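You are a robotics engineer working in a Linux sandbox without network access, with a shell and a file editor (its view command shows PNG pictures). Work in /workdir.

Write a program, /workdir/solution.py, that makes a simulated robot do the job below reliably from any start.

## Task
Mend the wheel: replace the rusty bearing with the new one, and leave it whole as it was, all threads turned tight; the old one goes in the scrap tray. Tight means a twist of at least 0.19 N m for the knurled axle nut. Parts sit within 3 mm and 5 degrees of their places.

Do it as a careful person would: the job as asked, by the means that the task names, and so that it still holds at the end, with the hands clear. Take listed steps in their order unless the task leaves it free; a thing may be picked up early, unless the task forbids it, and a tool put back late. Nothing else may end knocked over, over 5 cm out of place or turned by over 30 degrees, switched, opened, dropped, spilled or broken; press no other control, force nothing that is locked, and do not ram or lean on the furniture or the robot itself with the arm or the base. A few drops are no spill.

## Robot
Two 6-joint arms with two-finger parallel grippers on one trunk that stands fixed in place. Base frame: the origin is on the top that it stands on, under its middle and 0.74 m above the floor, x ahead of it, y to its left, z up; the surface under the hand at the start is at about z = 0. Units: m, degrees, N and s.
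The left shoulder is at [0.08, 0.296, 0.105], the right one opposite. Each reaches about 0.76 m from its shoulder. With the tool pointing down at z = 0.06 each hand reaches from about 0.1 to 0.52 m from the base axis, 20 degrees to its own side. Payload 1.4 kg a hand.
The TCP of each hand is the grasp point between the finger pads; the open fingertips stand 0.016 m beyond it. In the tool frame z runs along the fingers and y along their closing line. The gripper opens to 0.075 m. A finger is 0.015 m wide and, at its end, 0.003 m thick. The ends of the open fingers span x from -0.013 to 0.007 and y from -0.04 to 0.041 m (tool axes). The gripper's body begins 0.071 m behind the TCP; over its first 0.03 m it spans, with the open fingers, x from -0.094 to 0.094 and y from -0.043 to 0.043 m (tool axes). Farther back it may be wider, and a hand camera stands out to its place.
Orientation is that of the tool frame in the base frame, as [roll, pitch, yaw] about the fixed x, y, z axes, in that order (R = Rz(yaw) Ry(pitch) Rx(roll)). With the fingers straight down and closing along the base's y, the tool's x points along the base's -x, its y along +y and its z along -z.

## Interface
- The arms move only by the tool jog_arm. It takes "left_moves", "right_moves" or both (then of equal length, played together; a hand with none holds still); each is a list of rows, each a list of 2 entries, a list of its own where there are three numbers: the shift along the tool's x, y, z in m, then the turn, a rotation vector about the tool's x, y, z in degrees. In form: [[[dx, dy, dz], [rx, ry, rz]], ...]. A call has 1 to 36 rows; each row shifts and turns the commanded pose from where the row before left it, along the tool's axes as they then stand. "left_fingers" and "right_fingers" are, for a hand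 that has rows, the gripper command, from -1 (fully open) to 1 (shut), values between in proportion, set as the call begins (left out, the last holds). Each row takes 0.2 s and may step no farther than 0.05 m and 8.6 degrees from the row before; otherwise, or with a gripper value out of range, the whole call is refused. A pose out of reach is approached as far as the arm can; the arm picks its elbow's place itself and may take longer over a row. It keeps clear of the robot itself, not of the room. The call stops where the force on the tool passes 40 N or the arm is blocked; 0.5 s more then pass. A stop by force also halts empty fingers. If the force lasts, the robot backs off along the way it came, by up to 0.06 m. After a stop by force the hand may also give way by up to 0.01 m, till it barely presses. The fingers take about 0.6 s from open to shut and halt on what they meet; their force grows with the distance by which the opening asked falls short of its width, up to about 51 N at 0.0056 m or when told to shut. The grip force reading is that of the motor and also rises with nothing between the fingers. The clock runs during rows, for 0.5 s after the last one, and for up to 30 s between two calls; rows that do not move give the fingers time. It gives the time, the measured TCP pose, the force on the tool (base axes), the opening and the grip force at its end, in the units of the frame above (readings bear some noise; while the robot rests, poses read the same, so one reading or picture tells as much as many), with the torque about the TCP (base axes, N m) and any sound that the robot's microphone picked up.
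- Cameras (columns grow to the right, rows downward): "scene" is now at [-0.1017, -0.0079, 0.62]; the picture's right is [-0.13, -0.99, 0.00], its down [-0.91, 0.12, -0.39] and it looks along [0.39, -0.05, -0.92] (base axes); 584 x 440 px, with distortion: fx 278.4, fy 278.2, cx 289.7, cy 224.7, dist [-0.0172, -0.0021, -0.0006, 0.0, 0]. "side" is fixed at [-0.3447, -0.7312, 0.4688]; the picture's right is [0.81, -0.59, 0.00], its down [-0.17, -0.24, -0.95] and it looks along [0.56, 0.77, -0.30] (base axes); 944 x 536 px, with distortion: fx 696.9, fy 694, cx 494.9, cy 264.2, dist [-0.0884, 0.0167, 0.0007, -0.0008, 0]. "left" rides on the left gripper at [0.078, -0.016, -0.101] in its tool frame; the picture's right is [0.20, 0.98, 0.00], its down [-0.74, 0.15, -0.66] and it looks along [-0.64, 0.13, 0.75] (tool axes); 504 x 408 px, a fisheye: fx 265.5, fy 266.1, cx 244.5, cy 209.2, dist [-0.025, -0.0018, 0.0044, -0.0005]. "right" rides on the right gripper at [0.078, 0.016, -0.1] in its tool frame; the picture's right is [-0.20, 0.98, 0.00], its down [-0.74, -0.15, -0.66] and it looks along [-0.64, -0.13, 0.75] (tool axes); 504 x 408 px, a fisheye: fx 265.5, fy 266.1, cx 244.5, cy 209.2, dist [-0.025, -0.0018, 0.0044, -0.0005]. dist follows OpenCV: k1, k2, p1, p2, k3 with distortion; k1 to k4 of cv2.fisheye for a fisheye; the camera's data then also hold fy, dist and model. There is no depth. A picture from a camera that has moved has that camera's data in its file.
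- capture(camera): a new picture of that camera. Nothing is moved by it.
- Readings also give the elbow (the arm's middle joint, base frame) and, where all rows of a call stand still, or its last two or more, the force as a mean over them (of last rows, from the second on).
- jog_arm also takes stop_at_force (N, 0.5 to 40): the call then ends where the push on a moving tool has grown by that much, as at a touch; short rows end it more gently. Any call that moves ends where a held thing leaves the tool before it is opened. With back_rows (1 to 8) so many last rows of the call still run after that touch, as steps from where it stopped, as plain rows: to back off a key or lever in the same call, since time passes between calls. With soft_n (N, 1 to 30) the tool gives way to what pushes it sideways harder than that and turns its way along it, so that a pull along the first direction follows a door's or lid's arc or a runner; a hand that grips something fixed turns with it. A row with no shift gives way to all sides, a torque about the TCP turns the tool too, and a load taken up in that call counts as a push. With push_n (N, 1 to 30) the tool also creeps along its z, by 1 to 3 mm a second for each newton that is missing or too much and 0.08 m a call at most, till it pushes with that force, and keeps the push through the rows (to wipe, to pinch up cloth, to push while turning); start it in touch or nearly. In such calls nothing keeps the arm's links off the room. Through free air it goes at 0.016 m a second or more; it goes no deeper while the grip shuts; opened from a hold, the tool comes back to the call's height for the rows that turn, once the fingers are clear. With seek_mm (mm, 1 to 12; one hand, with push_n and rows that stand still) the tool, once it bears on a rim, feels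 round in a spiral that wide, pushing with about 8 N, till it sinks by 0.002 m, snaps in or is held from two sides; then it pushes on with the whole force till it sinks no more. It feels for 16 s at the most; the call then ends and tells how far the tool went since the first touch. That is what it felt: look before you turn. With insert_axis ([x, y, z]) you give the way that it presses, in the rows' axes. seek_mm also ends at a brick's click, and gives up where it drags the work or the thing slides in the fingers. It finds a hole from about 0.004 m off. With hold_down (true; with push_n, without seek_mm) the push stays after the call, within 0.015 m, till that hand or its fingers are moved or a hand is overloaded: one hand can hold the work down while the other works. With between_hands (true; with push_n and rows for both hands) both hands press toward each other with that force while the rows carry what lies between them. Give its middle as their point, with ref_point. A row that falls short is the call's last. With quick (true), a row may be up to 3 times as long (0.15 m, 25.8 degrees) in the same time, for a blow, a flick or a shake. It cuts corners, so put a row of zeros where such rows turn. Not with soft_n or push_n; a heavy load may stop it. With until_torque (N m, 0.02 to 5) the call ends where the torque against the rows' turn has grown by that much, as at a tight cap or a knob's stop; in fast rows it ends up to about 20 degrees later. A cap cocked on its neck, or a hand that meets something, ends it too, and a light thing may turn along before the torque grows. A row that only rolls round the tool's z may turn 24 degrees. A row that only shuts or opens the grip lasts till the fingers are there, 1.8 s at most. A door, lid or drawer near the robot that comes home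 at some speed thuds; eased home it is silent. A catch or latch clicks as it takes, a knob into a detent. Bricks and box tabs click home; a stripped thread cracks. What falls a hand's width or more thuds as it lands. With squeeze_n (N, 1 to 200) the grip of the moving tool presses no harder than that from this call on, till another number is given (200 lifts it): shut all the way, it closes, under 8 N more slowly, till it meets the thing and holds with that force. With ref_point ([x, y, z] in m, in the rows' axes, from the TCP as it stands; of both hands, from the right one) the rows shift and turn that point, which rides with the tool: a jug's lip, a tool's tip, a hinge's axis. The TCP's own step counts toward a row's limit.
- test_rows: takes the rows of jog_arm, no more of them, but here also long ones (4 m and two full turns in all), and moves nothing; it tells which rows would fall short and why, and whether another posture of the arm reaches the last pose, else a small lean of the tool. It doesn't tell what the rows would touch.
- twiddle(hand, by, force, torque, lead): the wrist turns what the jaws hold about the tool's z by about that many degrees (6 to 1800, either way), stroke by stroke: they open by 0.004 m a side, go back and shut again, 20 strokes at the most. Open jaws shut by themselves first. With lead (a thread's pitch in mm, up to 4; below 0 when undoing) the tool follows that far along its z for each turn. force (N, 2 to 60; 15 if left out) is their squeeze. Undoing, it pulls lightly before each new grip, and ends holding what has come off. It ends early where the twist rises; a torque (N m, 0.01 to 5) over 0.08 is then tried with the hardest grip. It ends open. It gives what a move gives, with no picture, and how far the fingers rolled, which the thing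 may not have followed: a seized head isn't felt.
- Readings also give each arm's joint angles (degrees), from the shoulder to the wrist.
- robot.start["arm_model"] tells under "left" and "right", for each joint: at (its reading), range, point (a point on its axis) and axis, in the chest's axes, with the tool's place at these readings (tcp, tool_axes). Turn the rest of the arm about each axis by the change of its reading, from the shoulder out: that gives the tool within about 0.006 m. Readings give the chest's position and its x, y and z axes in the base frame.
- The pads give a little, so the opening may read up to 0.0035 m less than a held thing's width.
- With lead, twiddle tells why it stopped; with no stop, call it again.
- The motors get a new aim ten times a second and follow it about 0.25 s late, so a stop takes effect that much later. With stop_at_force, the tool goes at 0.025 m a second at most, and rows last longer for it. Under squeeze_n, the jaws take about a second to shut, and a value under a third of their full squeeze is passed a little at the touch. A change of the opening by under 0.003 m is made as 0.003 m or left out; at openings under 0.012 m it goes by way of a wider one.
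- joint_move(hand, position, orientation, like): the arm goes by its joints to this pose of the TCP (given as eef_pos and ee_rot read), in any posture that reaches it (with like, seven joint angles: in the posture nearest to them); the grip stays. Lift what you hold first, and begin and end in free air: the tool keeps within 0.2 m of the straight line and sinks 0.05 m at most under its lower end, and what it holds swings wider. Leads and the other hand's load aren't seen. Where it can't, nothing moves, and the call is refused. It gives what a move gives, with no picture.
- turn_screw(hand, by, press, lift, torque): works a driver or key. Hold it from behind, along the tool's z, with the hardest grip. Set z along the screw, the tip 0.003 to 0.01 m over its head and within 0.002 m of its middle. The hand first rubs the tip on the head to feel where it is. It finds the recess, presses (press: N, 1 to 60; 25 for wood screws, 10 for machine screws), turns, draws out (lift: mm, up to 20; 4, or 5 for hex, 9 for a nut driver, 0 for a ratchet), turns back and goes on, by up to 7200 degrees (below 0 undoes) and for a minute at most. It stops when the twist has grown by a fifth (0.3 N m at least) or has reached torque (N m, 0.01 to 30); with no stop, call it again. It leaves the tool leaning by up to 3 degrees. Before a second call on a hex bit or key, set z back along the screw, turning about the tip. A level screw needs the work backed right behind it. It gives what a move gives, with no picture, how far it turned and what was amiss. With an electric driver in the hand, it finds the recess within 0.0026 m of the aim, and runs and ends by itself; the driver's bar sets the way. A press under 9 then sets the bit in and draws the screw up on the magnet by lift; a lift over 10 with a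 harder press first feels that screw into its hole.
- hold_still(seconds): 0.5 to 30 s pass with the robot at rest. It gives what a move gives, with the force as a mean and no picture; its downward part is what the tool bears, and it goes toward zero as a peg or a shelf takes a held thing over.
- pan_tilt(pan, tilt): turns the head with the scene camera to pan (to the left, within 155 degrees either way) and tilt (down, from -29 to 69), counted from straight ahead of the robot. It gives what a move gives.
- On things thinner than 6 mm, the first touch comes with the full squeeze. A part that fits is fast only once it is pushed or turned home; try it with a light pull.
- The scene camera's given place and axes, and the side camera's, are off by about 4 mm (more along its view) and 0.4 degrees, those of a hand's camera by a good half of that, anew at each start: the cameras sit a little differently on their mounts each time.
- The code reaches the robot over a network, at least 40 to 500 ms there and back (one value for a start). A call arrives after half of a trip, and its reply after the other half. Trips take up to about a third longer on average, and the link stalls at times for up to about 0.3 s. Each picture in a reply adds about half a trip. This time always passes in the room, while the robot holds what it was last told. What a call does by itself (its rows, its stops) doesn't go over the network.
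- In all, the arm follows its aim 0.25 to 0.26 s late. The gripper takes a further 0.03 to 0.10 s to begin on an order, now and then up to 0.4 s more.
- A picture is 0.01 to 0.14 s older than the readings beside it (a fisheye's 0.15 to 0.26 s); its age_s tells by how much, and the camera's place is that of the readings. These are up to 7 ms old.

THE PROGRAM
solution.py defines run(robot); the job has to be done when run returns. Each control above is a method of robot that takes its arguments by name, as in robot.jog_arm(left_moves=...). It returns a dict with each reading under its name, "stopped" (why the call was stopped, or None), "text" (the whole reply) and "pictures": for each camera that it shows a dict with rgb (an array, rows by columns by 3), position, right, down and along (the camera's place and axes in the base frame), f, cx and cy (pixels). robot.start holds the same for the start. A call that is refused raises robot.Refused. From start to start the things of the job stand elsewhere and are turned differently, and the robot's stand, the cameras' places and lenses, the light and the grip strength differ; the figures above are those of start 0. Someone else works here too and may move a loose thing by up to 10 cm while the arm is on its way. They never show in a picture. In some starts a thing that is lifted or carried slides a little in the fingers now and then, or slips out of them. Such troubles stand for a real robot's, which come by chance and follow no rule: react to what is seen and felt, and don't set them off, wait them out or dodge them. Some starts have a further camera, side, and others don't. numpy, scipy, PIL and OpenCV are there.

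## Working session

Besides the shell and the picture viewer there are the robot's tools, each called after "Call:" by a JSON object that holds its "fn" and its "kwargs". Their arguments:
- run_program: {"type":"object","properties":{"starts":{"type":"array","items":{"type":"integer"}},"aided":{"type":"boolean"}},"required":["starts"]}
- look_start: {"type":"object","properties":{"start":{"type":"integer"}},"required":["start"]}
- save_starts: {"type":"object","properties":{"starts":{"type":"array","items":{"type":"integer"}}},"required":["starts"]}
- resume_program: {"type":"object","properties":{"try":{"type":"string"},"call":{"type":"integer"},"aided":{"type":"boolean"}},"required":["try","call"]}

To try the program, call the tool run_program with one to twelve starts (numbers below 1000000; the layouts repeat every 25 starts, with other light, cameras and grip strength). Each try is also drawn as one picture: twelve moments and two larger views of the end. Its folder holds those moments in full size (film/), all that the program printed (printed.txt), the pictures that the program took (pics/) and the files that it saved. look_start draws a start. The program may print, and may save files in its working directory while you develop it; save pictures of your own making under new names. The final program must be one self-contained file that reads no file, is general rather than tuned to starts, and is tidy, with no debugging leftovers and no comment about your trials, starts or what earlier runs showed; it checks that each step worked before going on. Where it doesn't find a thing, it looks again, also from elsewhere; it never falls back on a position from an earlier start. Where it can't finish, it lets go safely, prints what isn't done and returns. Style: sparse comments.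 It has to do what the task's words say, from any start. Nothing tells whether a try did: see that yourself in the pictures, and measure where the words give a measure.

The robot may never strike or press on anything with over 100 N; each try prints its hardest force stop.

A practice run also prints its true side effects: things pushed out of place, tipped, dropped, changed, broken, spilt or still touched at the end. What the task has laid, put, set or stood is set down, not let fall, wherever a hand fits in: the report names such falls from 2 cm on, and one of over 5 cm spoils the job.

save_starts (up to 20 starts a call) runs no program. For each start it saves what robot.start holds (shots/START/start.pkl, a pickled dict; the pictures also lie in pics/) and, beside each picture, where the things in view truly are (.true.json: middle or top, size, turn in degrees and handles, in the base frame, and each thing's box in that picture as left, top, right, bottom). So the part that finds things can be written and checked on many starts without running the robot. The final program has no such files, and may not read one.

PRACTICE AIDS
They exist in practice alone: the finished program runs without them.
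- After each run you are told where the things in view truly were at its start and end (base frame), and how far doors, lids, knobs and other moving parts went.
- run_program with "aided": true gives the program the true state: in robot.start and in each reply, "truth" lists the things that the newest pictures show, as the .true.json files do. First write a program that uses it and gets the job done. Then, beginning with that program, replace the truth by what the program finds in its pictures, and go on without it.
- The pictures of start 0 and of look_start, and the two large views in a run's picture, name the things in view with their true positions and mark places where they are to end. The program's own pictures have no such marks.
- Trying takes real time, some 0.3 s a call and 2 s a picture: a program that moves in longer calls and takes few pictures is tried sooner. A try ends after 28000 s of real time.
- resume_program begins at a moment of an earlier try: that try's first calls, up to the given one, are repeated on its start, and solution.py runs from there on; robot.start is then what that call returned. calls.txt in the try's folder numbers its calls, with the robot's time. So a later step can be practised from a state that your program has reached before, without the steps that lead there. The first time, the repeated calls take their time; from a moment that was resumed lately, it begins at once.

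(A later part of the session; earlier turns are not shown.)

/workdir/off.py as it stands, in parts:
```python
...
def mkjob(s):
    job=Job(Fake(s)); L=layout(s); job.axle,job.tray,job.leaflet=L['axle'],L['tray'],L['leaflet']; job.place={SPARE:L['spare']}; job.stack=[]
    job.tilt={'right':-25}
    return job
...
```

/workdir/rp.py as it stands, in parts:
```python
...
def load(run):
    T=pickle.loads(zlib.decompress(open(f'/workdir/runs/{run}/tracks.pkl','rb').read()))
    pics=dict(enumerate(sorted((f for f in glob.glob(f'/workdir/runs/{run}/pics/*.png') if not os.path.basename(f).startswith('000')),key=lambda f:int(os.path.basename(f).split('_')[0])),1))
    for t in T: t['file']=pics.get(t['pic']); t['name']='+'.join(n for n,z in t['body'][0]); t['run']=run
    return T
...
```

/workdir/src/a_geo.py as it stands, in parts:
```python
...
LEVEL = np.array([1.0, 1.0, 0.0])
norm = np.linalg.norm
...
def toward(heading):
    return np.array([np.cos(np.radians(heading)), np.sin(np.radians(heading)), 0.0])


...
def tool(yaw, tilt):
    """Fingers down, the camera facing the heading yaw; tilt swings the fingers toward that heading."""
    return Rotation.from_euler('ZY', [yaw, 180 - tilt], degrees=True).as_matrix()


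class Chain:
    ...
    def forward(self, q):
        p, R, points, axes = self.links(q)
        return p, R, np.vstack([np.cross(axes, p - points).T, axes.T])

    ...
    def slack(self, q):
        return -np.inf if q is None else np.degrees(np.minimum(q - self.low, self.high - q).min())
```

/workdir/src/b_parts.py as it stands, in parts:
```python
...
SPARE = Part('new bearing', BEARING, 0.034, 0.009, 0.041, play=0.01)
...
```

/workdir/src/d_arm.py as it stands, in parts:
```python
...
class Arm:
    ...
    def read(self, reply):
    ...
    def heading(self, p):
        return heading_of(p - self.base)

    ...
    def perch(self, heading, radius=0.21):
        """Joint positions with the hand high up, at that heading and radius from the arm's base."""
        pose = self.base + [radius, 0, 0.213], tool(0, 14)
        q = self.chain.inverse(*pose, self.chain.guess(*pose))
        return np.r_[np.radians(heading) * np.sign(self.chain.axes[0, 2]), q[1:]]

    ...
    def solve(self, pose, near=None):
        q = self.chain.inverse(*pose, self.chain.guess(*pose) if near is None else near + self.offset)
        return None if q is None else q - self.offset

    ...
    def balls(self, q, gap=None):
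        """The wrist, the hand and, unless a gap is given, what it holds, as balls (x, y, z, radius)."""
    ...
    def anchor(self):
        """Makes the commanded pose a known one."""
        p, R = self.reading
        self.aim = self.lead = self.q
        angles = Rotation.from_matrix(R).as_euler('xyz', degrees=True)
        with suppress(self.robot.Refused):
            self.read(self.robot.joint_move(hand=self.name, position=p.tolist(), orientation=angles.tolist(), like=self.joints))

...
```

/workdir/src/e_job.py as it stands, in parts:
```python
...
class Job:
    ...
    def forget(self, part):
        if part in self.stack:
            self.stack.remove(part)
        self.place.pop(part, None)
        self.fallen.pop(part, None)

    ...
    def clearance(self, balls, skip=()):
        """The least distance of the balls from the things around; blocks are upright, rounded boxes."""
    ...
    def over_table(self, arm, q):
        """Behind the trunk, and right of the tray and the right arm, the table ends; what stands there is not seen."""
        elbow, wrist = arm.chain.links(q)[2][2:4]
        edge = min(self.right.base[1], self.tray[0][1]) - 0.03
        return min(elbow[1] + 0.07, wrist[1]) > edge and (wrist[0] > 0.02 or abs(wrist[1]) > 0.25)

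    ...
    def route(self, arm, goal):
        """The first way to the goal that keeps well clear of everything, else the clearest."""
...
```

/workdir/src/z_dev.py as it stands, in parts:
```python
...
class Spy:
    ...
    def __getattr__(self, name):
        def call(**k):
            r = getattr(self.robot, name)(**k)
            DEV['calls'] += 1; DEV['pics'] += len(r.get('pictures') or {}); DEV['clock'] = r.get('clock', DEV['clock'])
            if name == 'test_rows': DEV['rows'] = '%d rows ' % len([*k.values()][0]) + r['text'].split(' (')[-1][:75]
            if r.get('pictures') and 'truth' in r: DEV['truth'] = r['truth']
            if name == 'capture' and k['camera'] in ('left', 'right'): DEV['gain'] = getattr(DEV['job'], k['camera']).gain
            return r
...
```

View /workdir/runs/082_start418/film.png

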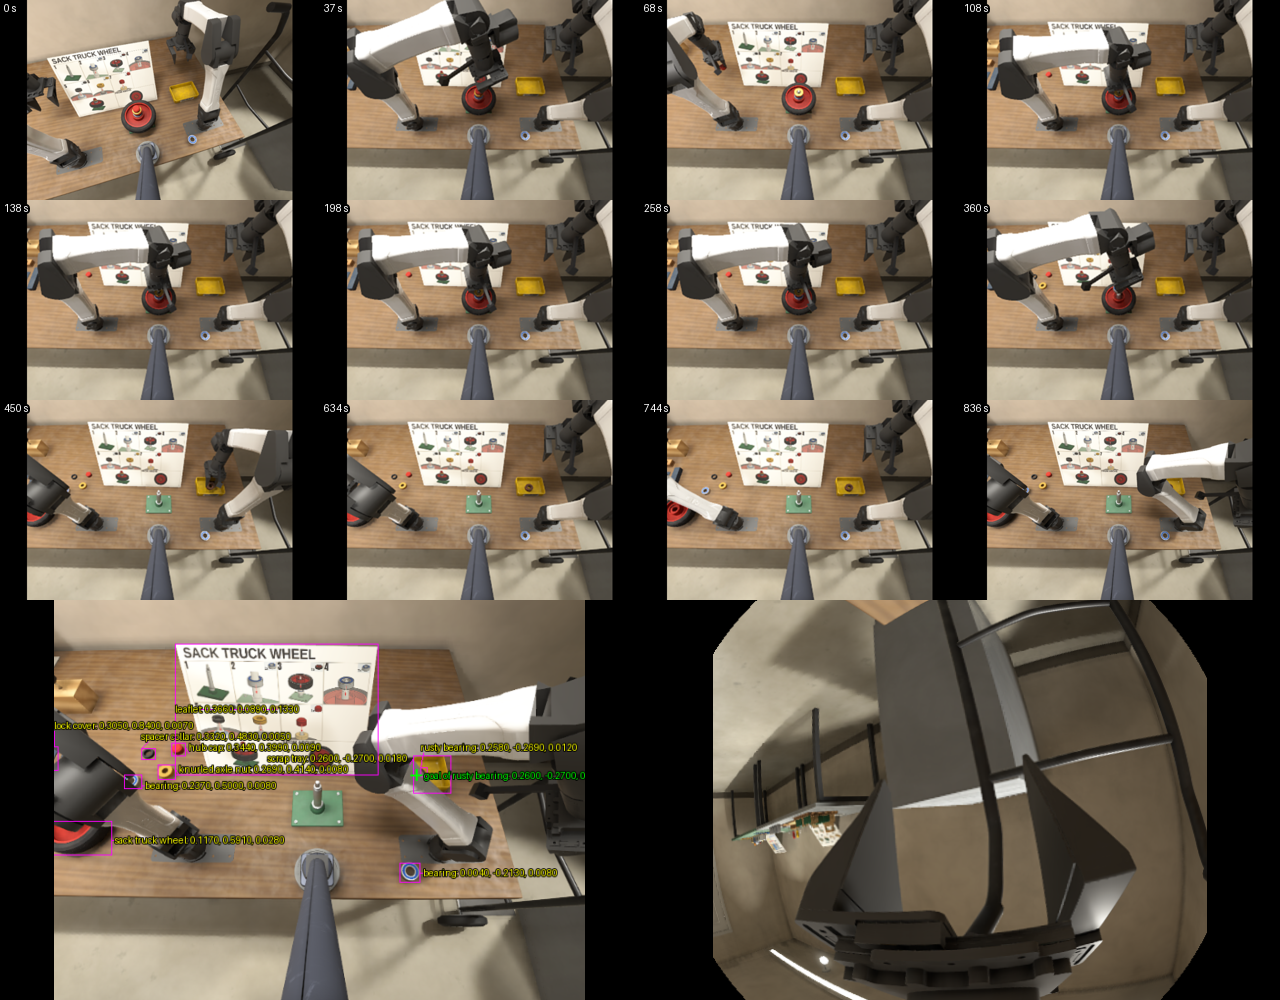

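```bash
cd /workdir; awk '{print}' runs/082_start418/calls.txt | awk 'NR>=225 && NR<=450' | awk '{printf "%s:%s:%s  ", $1,$2,$4} END {print ""}' | sed 's/test_rows/T/g; s/jog_arm/J/g; s/capture/C/g; s/joint_move/JM/g' | fold -w 200; ls runs/082_start418/pics | tail -30; ls runs/082_start418/film; cat src/z_dev.py
```

```text
225:422.0:JM  226:422.1:T  227:427.4:J  228:427.5:C  229:427.6:C  230:431.1:J  231:431.1:C  232:433.4:J  233:435.0:J  234:439.6:J  235:439.7:C  236:439.9:T  237:446.7:J  238:446.9:C  239:450.1:J  240:
452.5:J  241:454.5:J  242:455.3:J  243:456.4:J  244:459.0:J  245:459.1:C  246:459.3:C  247:460.1:JM  248:460.2:T  249:463.0:J  250:465.4:T  251:473.0:J  252:473.1:C  253:473.2:T  254:473.4:T  255:481.
0:J  256:483.3:T  257:483.4:T  258:483.5:T  259:483.6:T  260:483.7:T  261:483.8:T  262:483.9:T  263:484.0:T  264:484.1:T  265:484.1:T  266:484.4:T  267:484.5:T  268:484.6:T  269:484.7:T  270:484.8:T  
271:484.9:T  272:485.0:T  273:485.1:T  274:485.2:T  275:485.3:T  276:485.5:T  277:485.6:T  278:485.6:T  279:485.7:T  280:485.9:T  281:485.9:T  282:486.1:T  283:486.1:T  284:486.3:T  285:486.4:T  286:4
86.5:T  287:486.6:T  288:486.7:T  289:486.7:T  290:486.8:T  291:486.9:T  292:487.1:T  293:487.2:T  294:487.3:T  295:487.3:T  296:487.5:T  297:487.5:T  298:487.6:T  299:487.7:T  300:487.8:T  301:487.9:
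T  302:488.0:T  303:488.1:T  304:488.2:T  305:488.2:T  306:488.5:T  307:488.6:T  308:488.7:T  309:488.7:T  310:488.9:T  311:489.0:T  312:489.1:T  313:489.2:T  314:489.4:T  315:489.4:T  316:489.6:T  31
7:489.6:T  318:489.8:T  319:489.8:T  320:489.9:T  321:490.0:T  322:490.1:T  323:490.2:T  324:490.3:T  325:490.4:T  326:490.5:T  327:490.6:T  328:490.6:T  329:490.7:T  330:490.8:T  331:490.9:T  332:491
.0:T  333:491.1:T  334:491.2:T  335:491.2:T  336:491.4:T  337:491.4:T  338:491.5:T  339:491.6:T  340:491.8:T  341:491.8:T  342:491.9:T  343:492.0:T  344:492.1:T  345:492.2:T  346:492.2:T  347:492.3:T 
 348:492.4:T  349:492.5:T  350:492.6:T  351:492.6:T  352:492.7:T  353:492.8:T  354:492.9:T  355:493.0:T  356:493.1:T  357:493.1:T  358:493.2:T  359:493.3:T  360:493.4:T  361:493.4:T  362:493.5:T  363:
493.6:T  364:493.7:T  365:493.8:T  366:493.8:T  367:494.0:T  368:494.1:T  369:494.2:T  370:494.3:T  371:494.3:T  372:494.4:T  373:494.5:T  374:494.6:T  375:497.0:J  376:497.7:JM  377:497.9:T  378:505.
1:J  379:505.1:C  380:508.1:T  381:509.9:J  382:510.1:T  383:512.6:J  384:512.6:C  385:516.0:T  386:522.9:J  387:523.0:C  388:525.9:T  389:528.9:J  390:528.9:C  391:531.4:T  392:534.7:J  393:534.8:C  
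394:536.9:T  395:539.9:J  396:539.9:C  397:542.4:T  398:546.8:J  399:546.9:C  400:550.0:T  401:553.5:J  402:553.6:C  403:556.8:T  404:560.2:J  405:560.2:C  406:564.1:T  407:567.5:J  408:567.6:C  409:5
72.1:T  410:575.7:J  411:575.8:C  412:580.8:T  413:588.6:J  414:589.3:J  415:589.4:C  416:595.1:T  417:600.7:J  418:600.7:C  419:603.3:T  420:606.2:J  421:606.3:C  422:609.3:T  423:612.4:J  424:612.5:
C  425:614.9:T  426:617.9:J  427:617.9:C  428:621.0:T  429:625.5:J  430:625.6:C  431:627.8:T  432:630.7:J  433:630.8:C  434:633.7:T  435:635.9:J  436:636.0:C  437:640.0:T  438:643.4:J  439:643.4:C  44
0:647.7:T  441:651.9:J  442:652.0:C  443:654.2:T  444:658.8:J  445:658.8:C  446:662.2:T  447:665.2:J  448:665.2:C  449:668.1:T  450:675.9:J  
504_left.json
504_left.png
507_left.json
507_left.png
511_left.json
511_left.png
514_left.json
514_left.png
517_left.json
517_left.png
520_left.json
520_left.png
524_left.json
524_left.png
527_left.json
527_left.png
530_left.json
530_left.png
533_left.json
533_left.png
537_left.json
537_left.png
540_left.json
540_left.png
547_right.json
547_right.png
550_right.json
550_right.png
553_right.json
553_right.png
00_0s.png
01_37s.png
02_68s.png
03_108s.png
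04_138s.png
05_198s.png
06_258s.png
07_360s.png
08_450s.png
09_634s.png
10_744s.png
11_836s.png


import pickle, time, base64
np.set_printoptions(precision=1, suppress=True, linewidth=220)
DEV = dict(calls=0, pics=0, clock=0.0, truth=[], t0=time.time(), resume=__RESUME__, model=__MODEL__, stop=__STOP__, only=__ONLY__, undo=__UNDO__, lost=__LOST__)
TRACKS, DRIVES = [], []
NAMES = {'rusty bearing': 'rusty', 'new bearing': 'bearing', 'outer bearing': 'bearing', 'wheel': 'sack truck wheel', 'collar': 'spacer', 'nut': 'knurled', 'cap': 'hub cap'}
PARTS = {p.name: p for p in (RUSTY, SPARE, WHEEL, OUTER, COLLAR, NUT, CAP)}
SHAPES = {id(p.shape): p.name for p in PARTS.values()}
SHAPES.update({id(AXLE): 'axle', id(STAND): 'stand'})


def log(*a):
    print('%4.0f' % DEV['clock'], *a)


def log_fit(tag, q, seen, known):
    log('  fit', tag, 'q=%.2f' % q, (seen.centre - known.centre) * 1000, np.degrees((seen.axis - known.axis)[:2]), 'pic', DEV['pics'])


def note(arm, reply):
    extra = [l for l in reply['text'].split('\n') if not l.startswith(('left_', 'right_', 'chest', 'head', 'clock')) and 'allow a turn' not in l and 'stops so far' not in l and l.strip()]
    if extra: log('  !!', *extra, 'gap %.1f' % (arm.gap * 1000))
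    if arm.part and abs(arm.gap - DEV.get('gap', 0)) > 0.0005 and DEV.get('part') is arm.part: log('  gap change %.1f -> %.1f' % (DEV['gap'] * 1000, arm.gap * 1000), reply[arm.name + '_grasp_force'])
    DEV['gap'], DEV['part'] = arm.gap, arm.part


def true_place(arm, part):
    if not DEV['truth']: return ''
    arm.robot.capture(camera=arm.name)
    T = [t for t in DEV['truth'] if t['name'].startswith(NAMES[part.name]) and 'centre' in t]
    if not T: return 'TRUE ?'
    t = min(T, key=lambda t: norm(np.array(t['centre']) - arm.pose[0]))
    return 'TRUE %s t%s y%.0f' % (((np.array(t['centre']) - part.shape.height / 2 * UP) * 1000).round().astype(int), t['tilt'], t['yaw'])


def pack(b):
    return [(SHAPES[id(s)], z) for s, z in b.shapes], b.foot.copy(), b.axis.copy()


def trace(view, body, others, reaches, loose, lean):
    if TRACKS and TRACKS[-1]['pic'] == DEV['pics'] and lean in (20, 8): return TRACKS.pop()
    return dict(pic=DEV['pics'], eye=view.eye, R=view.R, hidden=np.packbits(view.hidden), gain=DEV.get('gain'), body=pack(body), others=[pack(o) for o in others], args=(reaches, loose, lean), truth=DEV['truth'])


class Spy:
    def __init__(self, robot):
        self.robot, self.Refused = robot, robot.Refused
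        self.start = dict(robot.start)
        self.start.setdefault('arm_model', DEV['model'])
        if not DEV['resume'] and 'left' not in self.start.get('pictures', {}):
            self.start.update(robot.jog_arm(right_moves=[[[-0.015, 0, 0.015], [0, 0, 0]]] * 4, right_fingers=-1, left_moves=[[[-0.015, 0, 0.015], [0, 0, 0]]] * 4))
            self.start['pictures'] = {n: robot.capture(camera=n)['pictures'][n] for n in ('left', 'right')}

    def __getattr__(self, name):
        def call(**k):
            r = getattr(self.robot, name)(**k)
            DEV['calls'] += 1; DEV['pics'] += len(r.get('pictures') or {}); DEV['clock'] = r.get('clock', DEV['clock'])
            if name == 'test_rows': DEV['rows'] = '%d rows ' % len([*k.values()][0]) + r['text'].split(' (')[-1][:75]
            if r.get('pictures') and 'truth' in r: DEV['truth'] = r['truth']
            if name == 'capture' and k['camera'] in ('left', 'right'): DEV['gain'] = getattr(DEV['job'], k['camera']).gain
            return r
        return call


def dump():
    import zlib
    pickle.dump(DRIVES, open('drives.pkl', 'wb'))
    open('tracks.pkl', 'wb').write(zlib.compress(pickle.dumps(TRACKS)))


_go = Job.go


def go(job, arm, goal, **options):
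    if not (arm.part and DEV.get('armed')): return _go(job, arm, goal, **options)
    DEV['armed'], part = False, arm.part
    rng = np.random.default_rng(int(DEV['clock'] * 1000))
    path = job.route(arm, goal)
    n = int(rng.integers(2, len(path)))
    arm.drive(path[:n])
    arm.part = None; arm.fingers(0.075); arm.fingers(0.075); arm.part = part
    arm.robot.capture(camera='scene')
    T = [t for t in DEV['truth'] if t['name'].startswith(NAMES[part.name]) and 'centre' in t]
    log('DROP', part.name, 'from', arm.held.foot * 1000, 'to', [((np.array(t['centre']) * 1000).round(), t['tilt']) for t in T], 'axle', job.axle[1].round(2), 'pic', DEV['pics'])
    raise Slipped('test drop')


Job.go = go


def skip_step(job, i, name):
    DEV['job'] = job
    keys = ('offset', 'spread', 'site', 'sites', 'friction', 'gain', 'camera_shift', 'aim', 'lead', 'learnt_at')
    if DEV['resume']:
        s = pickle.loads(base64.b64decode(DEV['resume']))
        if i < s['step']: return True
        DEV['resume'] = None; DEV['calls'] = s['calls']
        for arm in (job.left, job.right): arm.__dict__.update(s[arm.name])
        job.__dict__.update(s['job']); job.stack = [PARTS[n] for n in s['stack']]; job.place = {PARTS[n]: f for n, f in s['place'].items()}
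        if DEV['lost']:
            name, *near = DEV['lost'].split(','); part = [p for n, p in PARTS.items() if n.startswith(name)][0]; job.forget(part)
            def search(arm, part, _):
                del job.search; job.search(arm, part, np.array([*map(float, near), 0]) / 1000)
            job.search = search
        for n, (centre, bare) in s['floor'].items(): job.floor[n] = centre + level_grid(0.35, 0.004), bare / 1000
    if DEV['only'] and i > 0:
        if i == 1:
            job.done = lambda *a: False
            job.put_on = lambda arm, part: (job.over_axle(arm), job.check_hold(arm), log('HOLDING', true_place(arm, part)), setattr(job, 'done', lambda *a: True))
            job.shift(job.right, SPARE, job.put_on)
        return True
    DEV['armed'] = i in DEV['undo']
    if DEV['stop'] is not None and i >= DEV['stop']: return True
    s = dict(step=i, calls=DEV['calls'], stack=[p.name for p in job.stack], place={p.name: f for p, f in job.place.items()},
             job={k: v for k, v in job.__dict__.items() if k not in ('robot', 'left', 'right', 'stack', 'place', 'floor', 'fallen', 'search')},
             floor={n: (f[0].mean((0, 1)), np.uint8(np.minimum(f[1] * 1000, 255))) for n, f in job.floor.items()})
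    for arm in (job.left, job.right): s[arm.name] = {k: arm.__dict__[k] for k in keys}
    pickle.dump(s, open('ck%02d.pkl' % i, 'wb')); dump()
    log('=== step', i, name, 'call', DEV['calls'], 'real %.0f' % (time.time() - DEV['t0']))
    return False


_run = run


def run(robot):
    import sys, io, traceback
    out, sys.stdout = sys.stdout, io.StringIO()
    try:
        _run(Spy(robot))
    except Exception:
        print(traceback.format_exc())
    finally:
        text, sys.stdout = sys.stdout.getvalue(), out
        dump(); open('log.txt', 'w').write(text)
        print('\n'.join(l[:100] for l in text.splitlines() if not l[:4].strip().isdigit())[-400:])
```

```bash
cd /workdir; ls -t runs | head -40; cat exp_18d.py; nproc
```

```text
082_start368
082_start468
082_start418
081_start299
080_start288
080_start292
080_start297
080_start295
080_start298
080_start291
080_start294
080_start296
080_start287
080_start289
080_start290
080_start286
079_start280
079_start276
079_start278
079_start275
079_start260
079_start281
079_start279
079_start282
079_start277
079_start283
079_start285
079_start284
078_start263
078_start271
078_start262
078_start266
078_start272
078_start269
078_start267
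078_start274
078_start265
078_start264
078_start270
078_start273

DRIVES=[]; DEV={'clock':0}
def log(*a): pass
def note(*a): pass
def run(robot):
    import re
    job=Job(robot); out=[]
    for arm in (job.left,job.right):
        arm.anchor(); p,R=arm.pose
        arm.move((p + 0.04 * unit(arm.base - p * LEVEL) + 0.02 * UP, R), opening=WIDEST)
        job.go(arm,arm.perch(0))
    foot=np.array([0.0193,-0.2145,0]); part=SPARE
    arm=job.right; arm.offset=np.radians([1.9,-0.9,0.9,-2.2,0.9,-1.0]); job.go(arm,arm.gate(100))
    top, rim = part.shape.height + 0.002, WIDEST / 2 + part.shape.radius - 0.0035
    away=unit(foot-arm.base)
    hold=pinch(part,-25,rim,top-part.grip); R=tool(arm.heading(foot)+100,-25)
    def probe(tag,js,lead=True):
        aims=arm.aims(js)[0] if lead else js
        t=robot.test_rows(right_moves=arm.rows(aims,np.inf)[0])['text']
        out.append(tag+' '+str(len(js))+' '+t[:330])
        return aims
    goal=arm.solve(stand(hold,foot+HOVER*UP,R))
    job.axle=np.array([0.165,0,0]); job.tilt={'right':-25}; job.place={SPARE:foot}
    class Spy:
        def test_rows(self,**k):
            r=robot.test_rows(**k); out.append('    '+r['text'][:300]); return r
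    for pan in (None,0):
      if pan is not None: robot.pan_tilt(pan=0,tilt=66); job.rest(job.left)
      for nm,path in (('direct',job.way(arm,goal)[0]),('folded',job.way(arm,arm.perch(arm.swung(goal),0.17),goal)[0])):
        arm.robot=Spy()
        out.append('%s %s %d'%(pan,nm,len(path)))
        job.may_dip(arm,path,hold,foot,R)
        arm.robot=robot
        p16=[path[i] for i in np.linspace(0,len(path)-1,16).round().astype(int)]
        for zs in ((0.035,0.035,0,0,0.0175,0.0175,0.07),(0.05,0.035,0.035,0.02,0.01,0,0,0.005,0.01,0.02,0.035,0.05,0.07)):
            dip=[arm.solve(stand(hold,foot+z*UP,R),goal) for z in zs]
            probe('  lead',p16+dip)
    for h,R2,*_ in job.grips(arm,SPARE):
        if h.foot[1]>0.05: out.append('%s %s'%((h.foot*1000).round(1),np.degrees(arm.solve(stand(h,foot,R2))).round(1)))
    out.append('%s %s'%((hold.foot*1000).round(1),np.degrees(arm.solve(stand(hold,foot,R))).round(1)))
    open('log.txt','w').write('\n'.join(out)+'\n')
2
```

```bash
cd /workdir; ls runs/082_start418/pics | grep right.json | tr '\n' ' '; python3 - <<'E'
import json,glob,numpy as np
np.set_printoptions(precision=3,suppress=True)
for f in sorted(glob.glob('runs/082_start418/pics/*_right.json'))[-8:]:
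    j=json.load(open(f)); print(f[-14:],{k:(np.array(v).round(3).tolist() if k in('position','along','right','down') else '') for k,v in j.items() if k in('position','along','right','down')})
E
cat > t_418.py <<'E'
exec(open('off.py').read().split("if __name__")[0])
job=mkjob(18); arm=job.right
print(np.degrees(arm.chain.low),np.degrees(arm.chain.high))
near=job.place[SPARE]*LEVEL; job.forget(SPARE)
spots = [arm.base + radius * toward(a) for radius in (0.22, 0.48) for a in range(-105, 106, 42)]
spots = sorted([near, job.axle] + spots, key=lambda spot: norm(spot - near))
arm.q=arm.perch(0)
for off in ([0,0.5,0.5,1,0,0],[1.9,-0.9,0.9,-2.2,0.9,-1.0]):
  arm.offset=np.radians(off); arm.q=arm.perch(0)
  for target in spots:
    for distance, beyond, tilt in product((0.17, 0.25, 0.35), (0, 0.07), (10, 30, -15, 45)):
        R = tool(arm.heading(target), tilt)
        p = target - distance * R[:, 2] - beyond * R[:, 0]
        q = arm.solve((p, R))
        if arm.chain.slack(q) > 2 and job.over_table(arm, q) and job.clearance(arm.balls(q)) > 0.025:
            arm.passes=lambda *a:True
            try: path=job.route(arm,q)
            except Trouble: continue
            sv=min(np.linalg.svd(arm.chain.forward(x)[2]*np.array([1,1,1,.2,.2,.2])[:,None])[1][-1] for x in path)
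            print(target*1000,distance,beyond,tilt,np.degrees(q),len(path),'min sv %.4f'%sv, 'cam',(p+R@[0.078,0.016,-0.1])*1000); arm.q=q
            break
    else: print(target*1000,'none')
E
python3 t_418.py
```

```text
000_right.json 011_right.json 020_right.json 021_right.json 024_right.json 266_right.json 267_right.json 269_right.json 273_right.json 276_right.json 284_right.json 285_right.json 291_right.json 547_right.json 550_right.json 553_right.json 273_right.json {'position': [0.174, 0.029, 0.296], 'right': [0.917, 0.372, -0.143], 'down': [0.399, -0.868, 0.297], 'along': [-0.014, -0.329, -0.944]}
276_right.json {'position': [0.192, -0.251, 0.242], 'right': [0.281, 0.959, -0.03], 'down': [0.822, -0.225, 0.523], 'along': [0.495, -0.172, -0.852]}
284_right.json {'position': [0.199, -0.251, 0.224], 'right': [0.278, 0.96, -0.033], 'down': [0.829, -0.223, 0.514], 'along': [0.486, -0.17, -0.857]}
285_right.json {'position': [0.199, -0.251, 0.224], 'right': [0.278, 0.96, -0.033], 'down': [0.829, -0.223, 0.514], 'along': [0.486, -0.17, -0.857]}
291_right.json {'position': [0.0, -0.232, 0.218], 'right': [-0.503, -0.855, -0.126], 'down': [-0.864, 0.495, 0.088], 'along': [-0.013, 0.153, -0.988]}
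547_right.json {'position': [0.086, -0.211, 0.258], 'right': [-0.732, 0.68, 0.05], 'down': [0.477, 0.458, 0.75], 'along': [0.487, 0.573, -0.659]}
550_right.json {'position': [0.143, -0.248, 0.256], 'right': [-0.075, 0.997, 0.034], 'down': [0.666, 0.024, 0.745], 'along': [0.742, 0.079, -0.666]}
553_right.json {'position': [0.107, -0.118, 0.258], 'right': [-0.827, 0.561, 0.039], 'down': [0.392, 0.525, 0.755], 'along': [0.403, 0.64, -0.654]}
[-148.  -88.    2.  -88.    2. -118.] [173. 118. 175.  88. 178. 118.]
[   4. -213.    0.] none
[  3.2 -87.5   0. ] none
[ 160. -104.    0.] 0.17 0 10 [ 63.  -16.9 107.5  77.4  90.   -0. ] 14 min sv 0.0971 cam [  89.6 -206.9  252.4]
[ 265.5 -221.2    0. ] 0.17 0 10 [ 21.  -16.9 107.5  77.4  90.   -0. ] 10 min sv 0.0971 cam [ 144.3 -250.6  252.4]
[165.   0.   0.] 0.17 0 10 [70.7  4.1 88.7 75.2 90.  -0. ] 12 min sv 0.0853 cam [ 109.1 -111.5  252.4]
[   3.2 -512.5    0. ] 0.25 0.07 45 [-105.   -61.   114.2   79.8   90.     0. ] 38 min sv 0.0019 cam [  84.1 -272.1  241.8]
[ 265.5 -378.8    0. ] 0.25 0.07 30 [-21.  -33.8  98.4  83.4  90.   -0. ] 18 min sv 0.0033 cam [ 101.4 -298.7  299.1]
[ 160. -496.    0.] 0.25 0.07 45 [-63.  -61.  114.2  79.8  90.    0. ] 10 min sv 0.0019 cam [  59.3 -263.2  241.8]
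[-64.1 163.6   0. ] none
[278.  127.7   0. ] 0.17 0 30 [63.   8.4 91.8 47.8 90.  -0. ] 25 min sv 0.0046 cam [171.8 -45.5 194.8]
[ 508.2 -128.     0. ] 0.35 0 30 [21.   2.  60.1 85.9 90.  -0. ] 15 min sv 0.0566 cam [ 229.4 -217.9  350.7]
[ -64.1 -763.6    0. ] none
[ 508.2 -472.     0. ] none
[ 278.  -727.7    0. ] none
[   4. -213.    0.] none
[  3.2 -87.5   0. ] none
[ 160. -104.    0.] 0.17 0 10 [ 61.1 -15.5 107.1  80.6  89.1   1. ] 14 min sv 0.0992 cam [  89.6 -206.9  252.4]
[ 265.5 -221.2    0. ] 0.17 0 10 [ 19.1 -15.5 107.1  80.6  89.1   1. ] 10 min sv 0.0992 cam [ 144.3 -250.6  252.4]
[165.   0.   0.] 0.17 0 10 [68.8  5.5 88.3 78.4 89.1  1. ] 12 min sv 0.0871 cam [ 109.1 -111.5  252.4]
[   3.2 -512.5    0. ] 0.25 0.07 45 [-106.9  -59.6  113.8   83.    89.1    1. ] 38 min sv 0.0033 cam [  84.1 -272.1  241.8]
[ 265.5 -378.8    0. ] 0.25 0.07 45 [-22.9 -59.6 113.8  83.   89.1   1. ] 18 min sv 0.0033 cam [  34.9 -273.2  241.8]
[ 160. -496.    0.] 0.25 0.07 45 [-64.9 -59.6 113.8  83.   89.1   1. ] 10 min sv 0.0033 cam [  59.3 -263.2  241.8]
[-64.1 163.6   0. ] none
[278.  127.7   0. ] 0.17 0 30 [61.1  9.8 91.4 51.  89.1  1. ] 25 min sv 0.0059 cam [171.8 -45.5 194.8]
[ 508.2 -128.     0. ] 0.35 0 45 [ 19.1 -32.7 107.2  62.8  89.1   1. ] 10 min sv 0.0689 cam [ 153.9 -246.8  263. ]
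[ -64.1 -763.6    0. ] none
[ 508.2 -472.     0. ] none
[ 278.  -727.7    0. ] none
```

```bash
cd /workdir; python3 - <<'E'
from PIL import Image
import glob
fs=sorted(glob.glob('runs/082_start418/pics/*_right.png'))
print([f[-13:] for f in fs])
fs=fs[-4:]+['runs/082_start418/film/11_836s.png']
ims=[Image.open(f).convert('RGB').resize((504,408)) for f in fs]
m=Image.new('RGB',(504*3,408*2))
for i,im in enumerate(ims): m.paste(im,(504*(i%3),408*(i//3)))
m.save('m.png')
E
```

```text
['000_right.png', '011_right.png', '020_right.png', '021_right.png', '024_right.png', '266_right.png', '267_right.png', '269_right.png', '273_right.png', '276_right.png', '284_right.png', '285_right.png', '291_right.png', '547_right.png', '550_right.png', '553_right.png']
```

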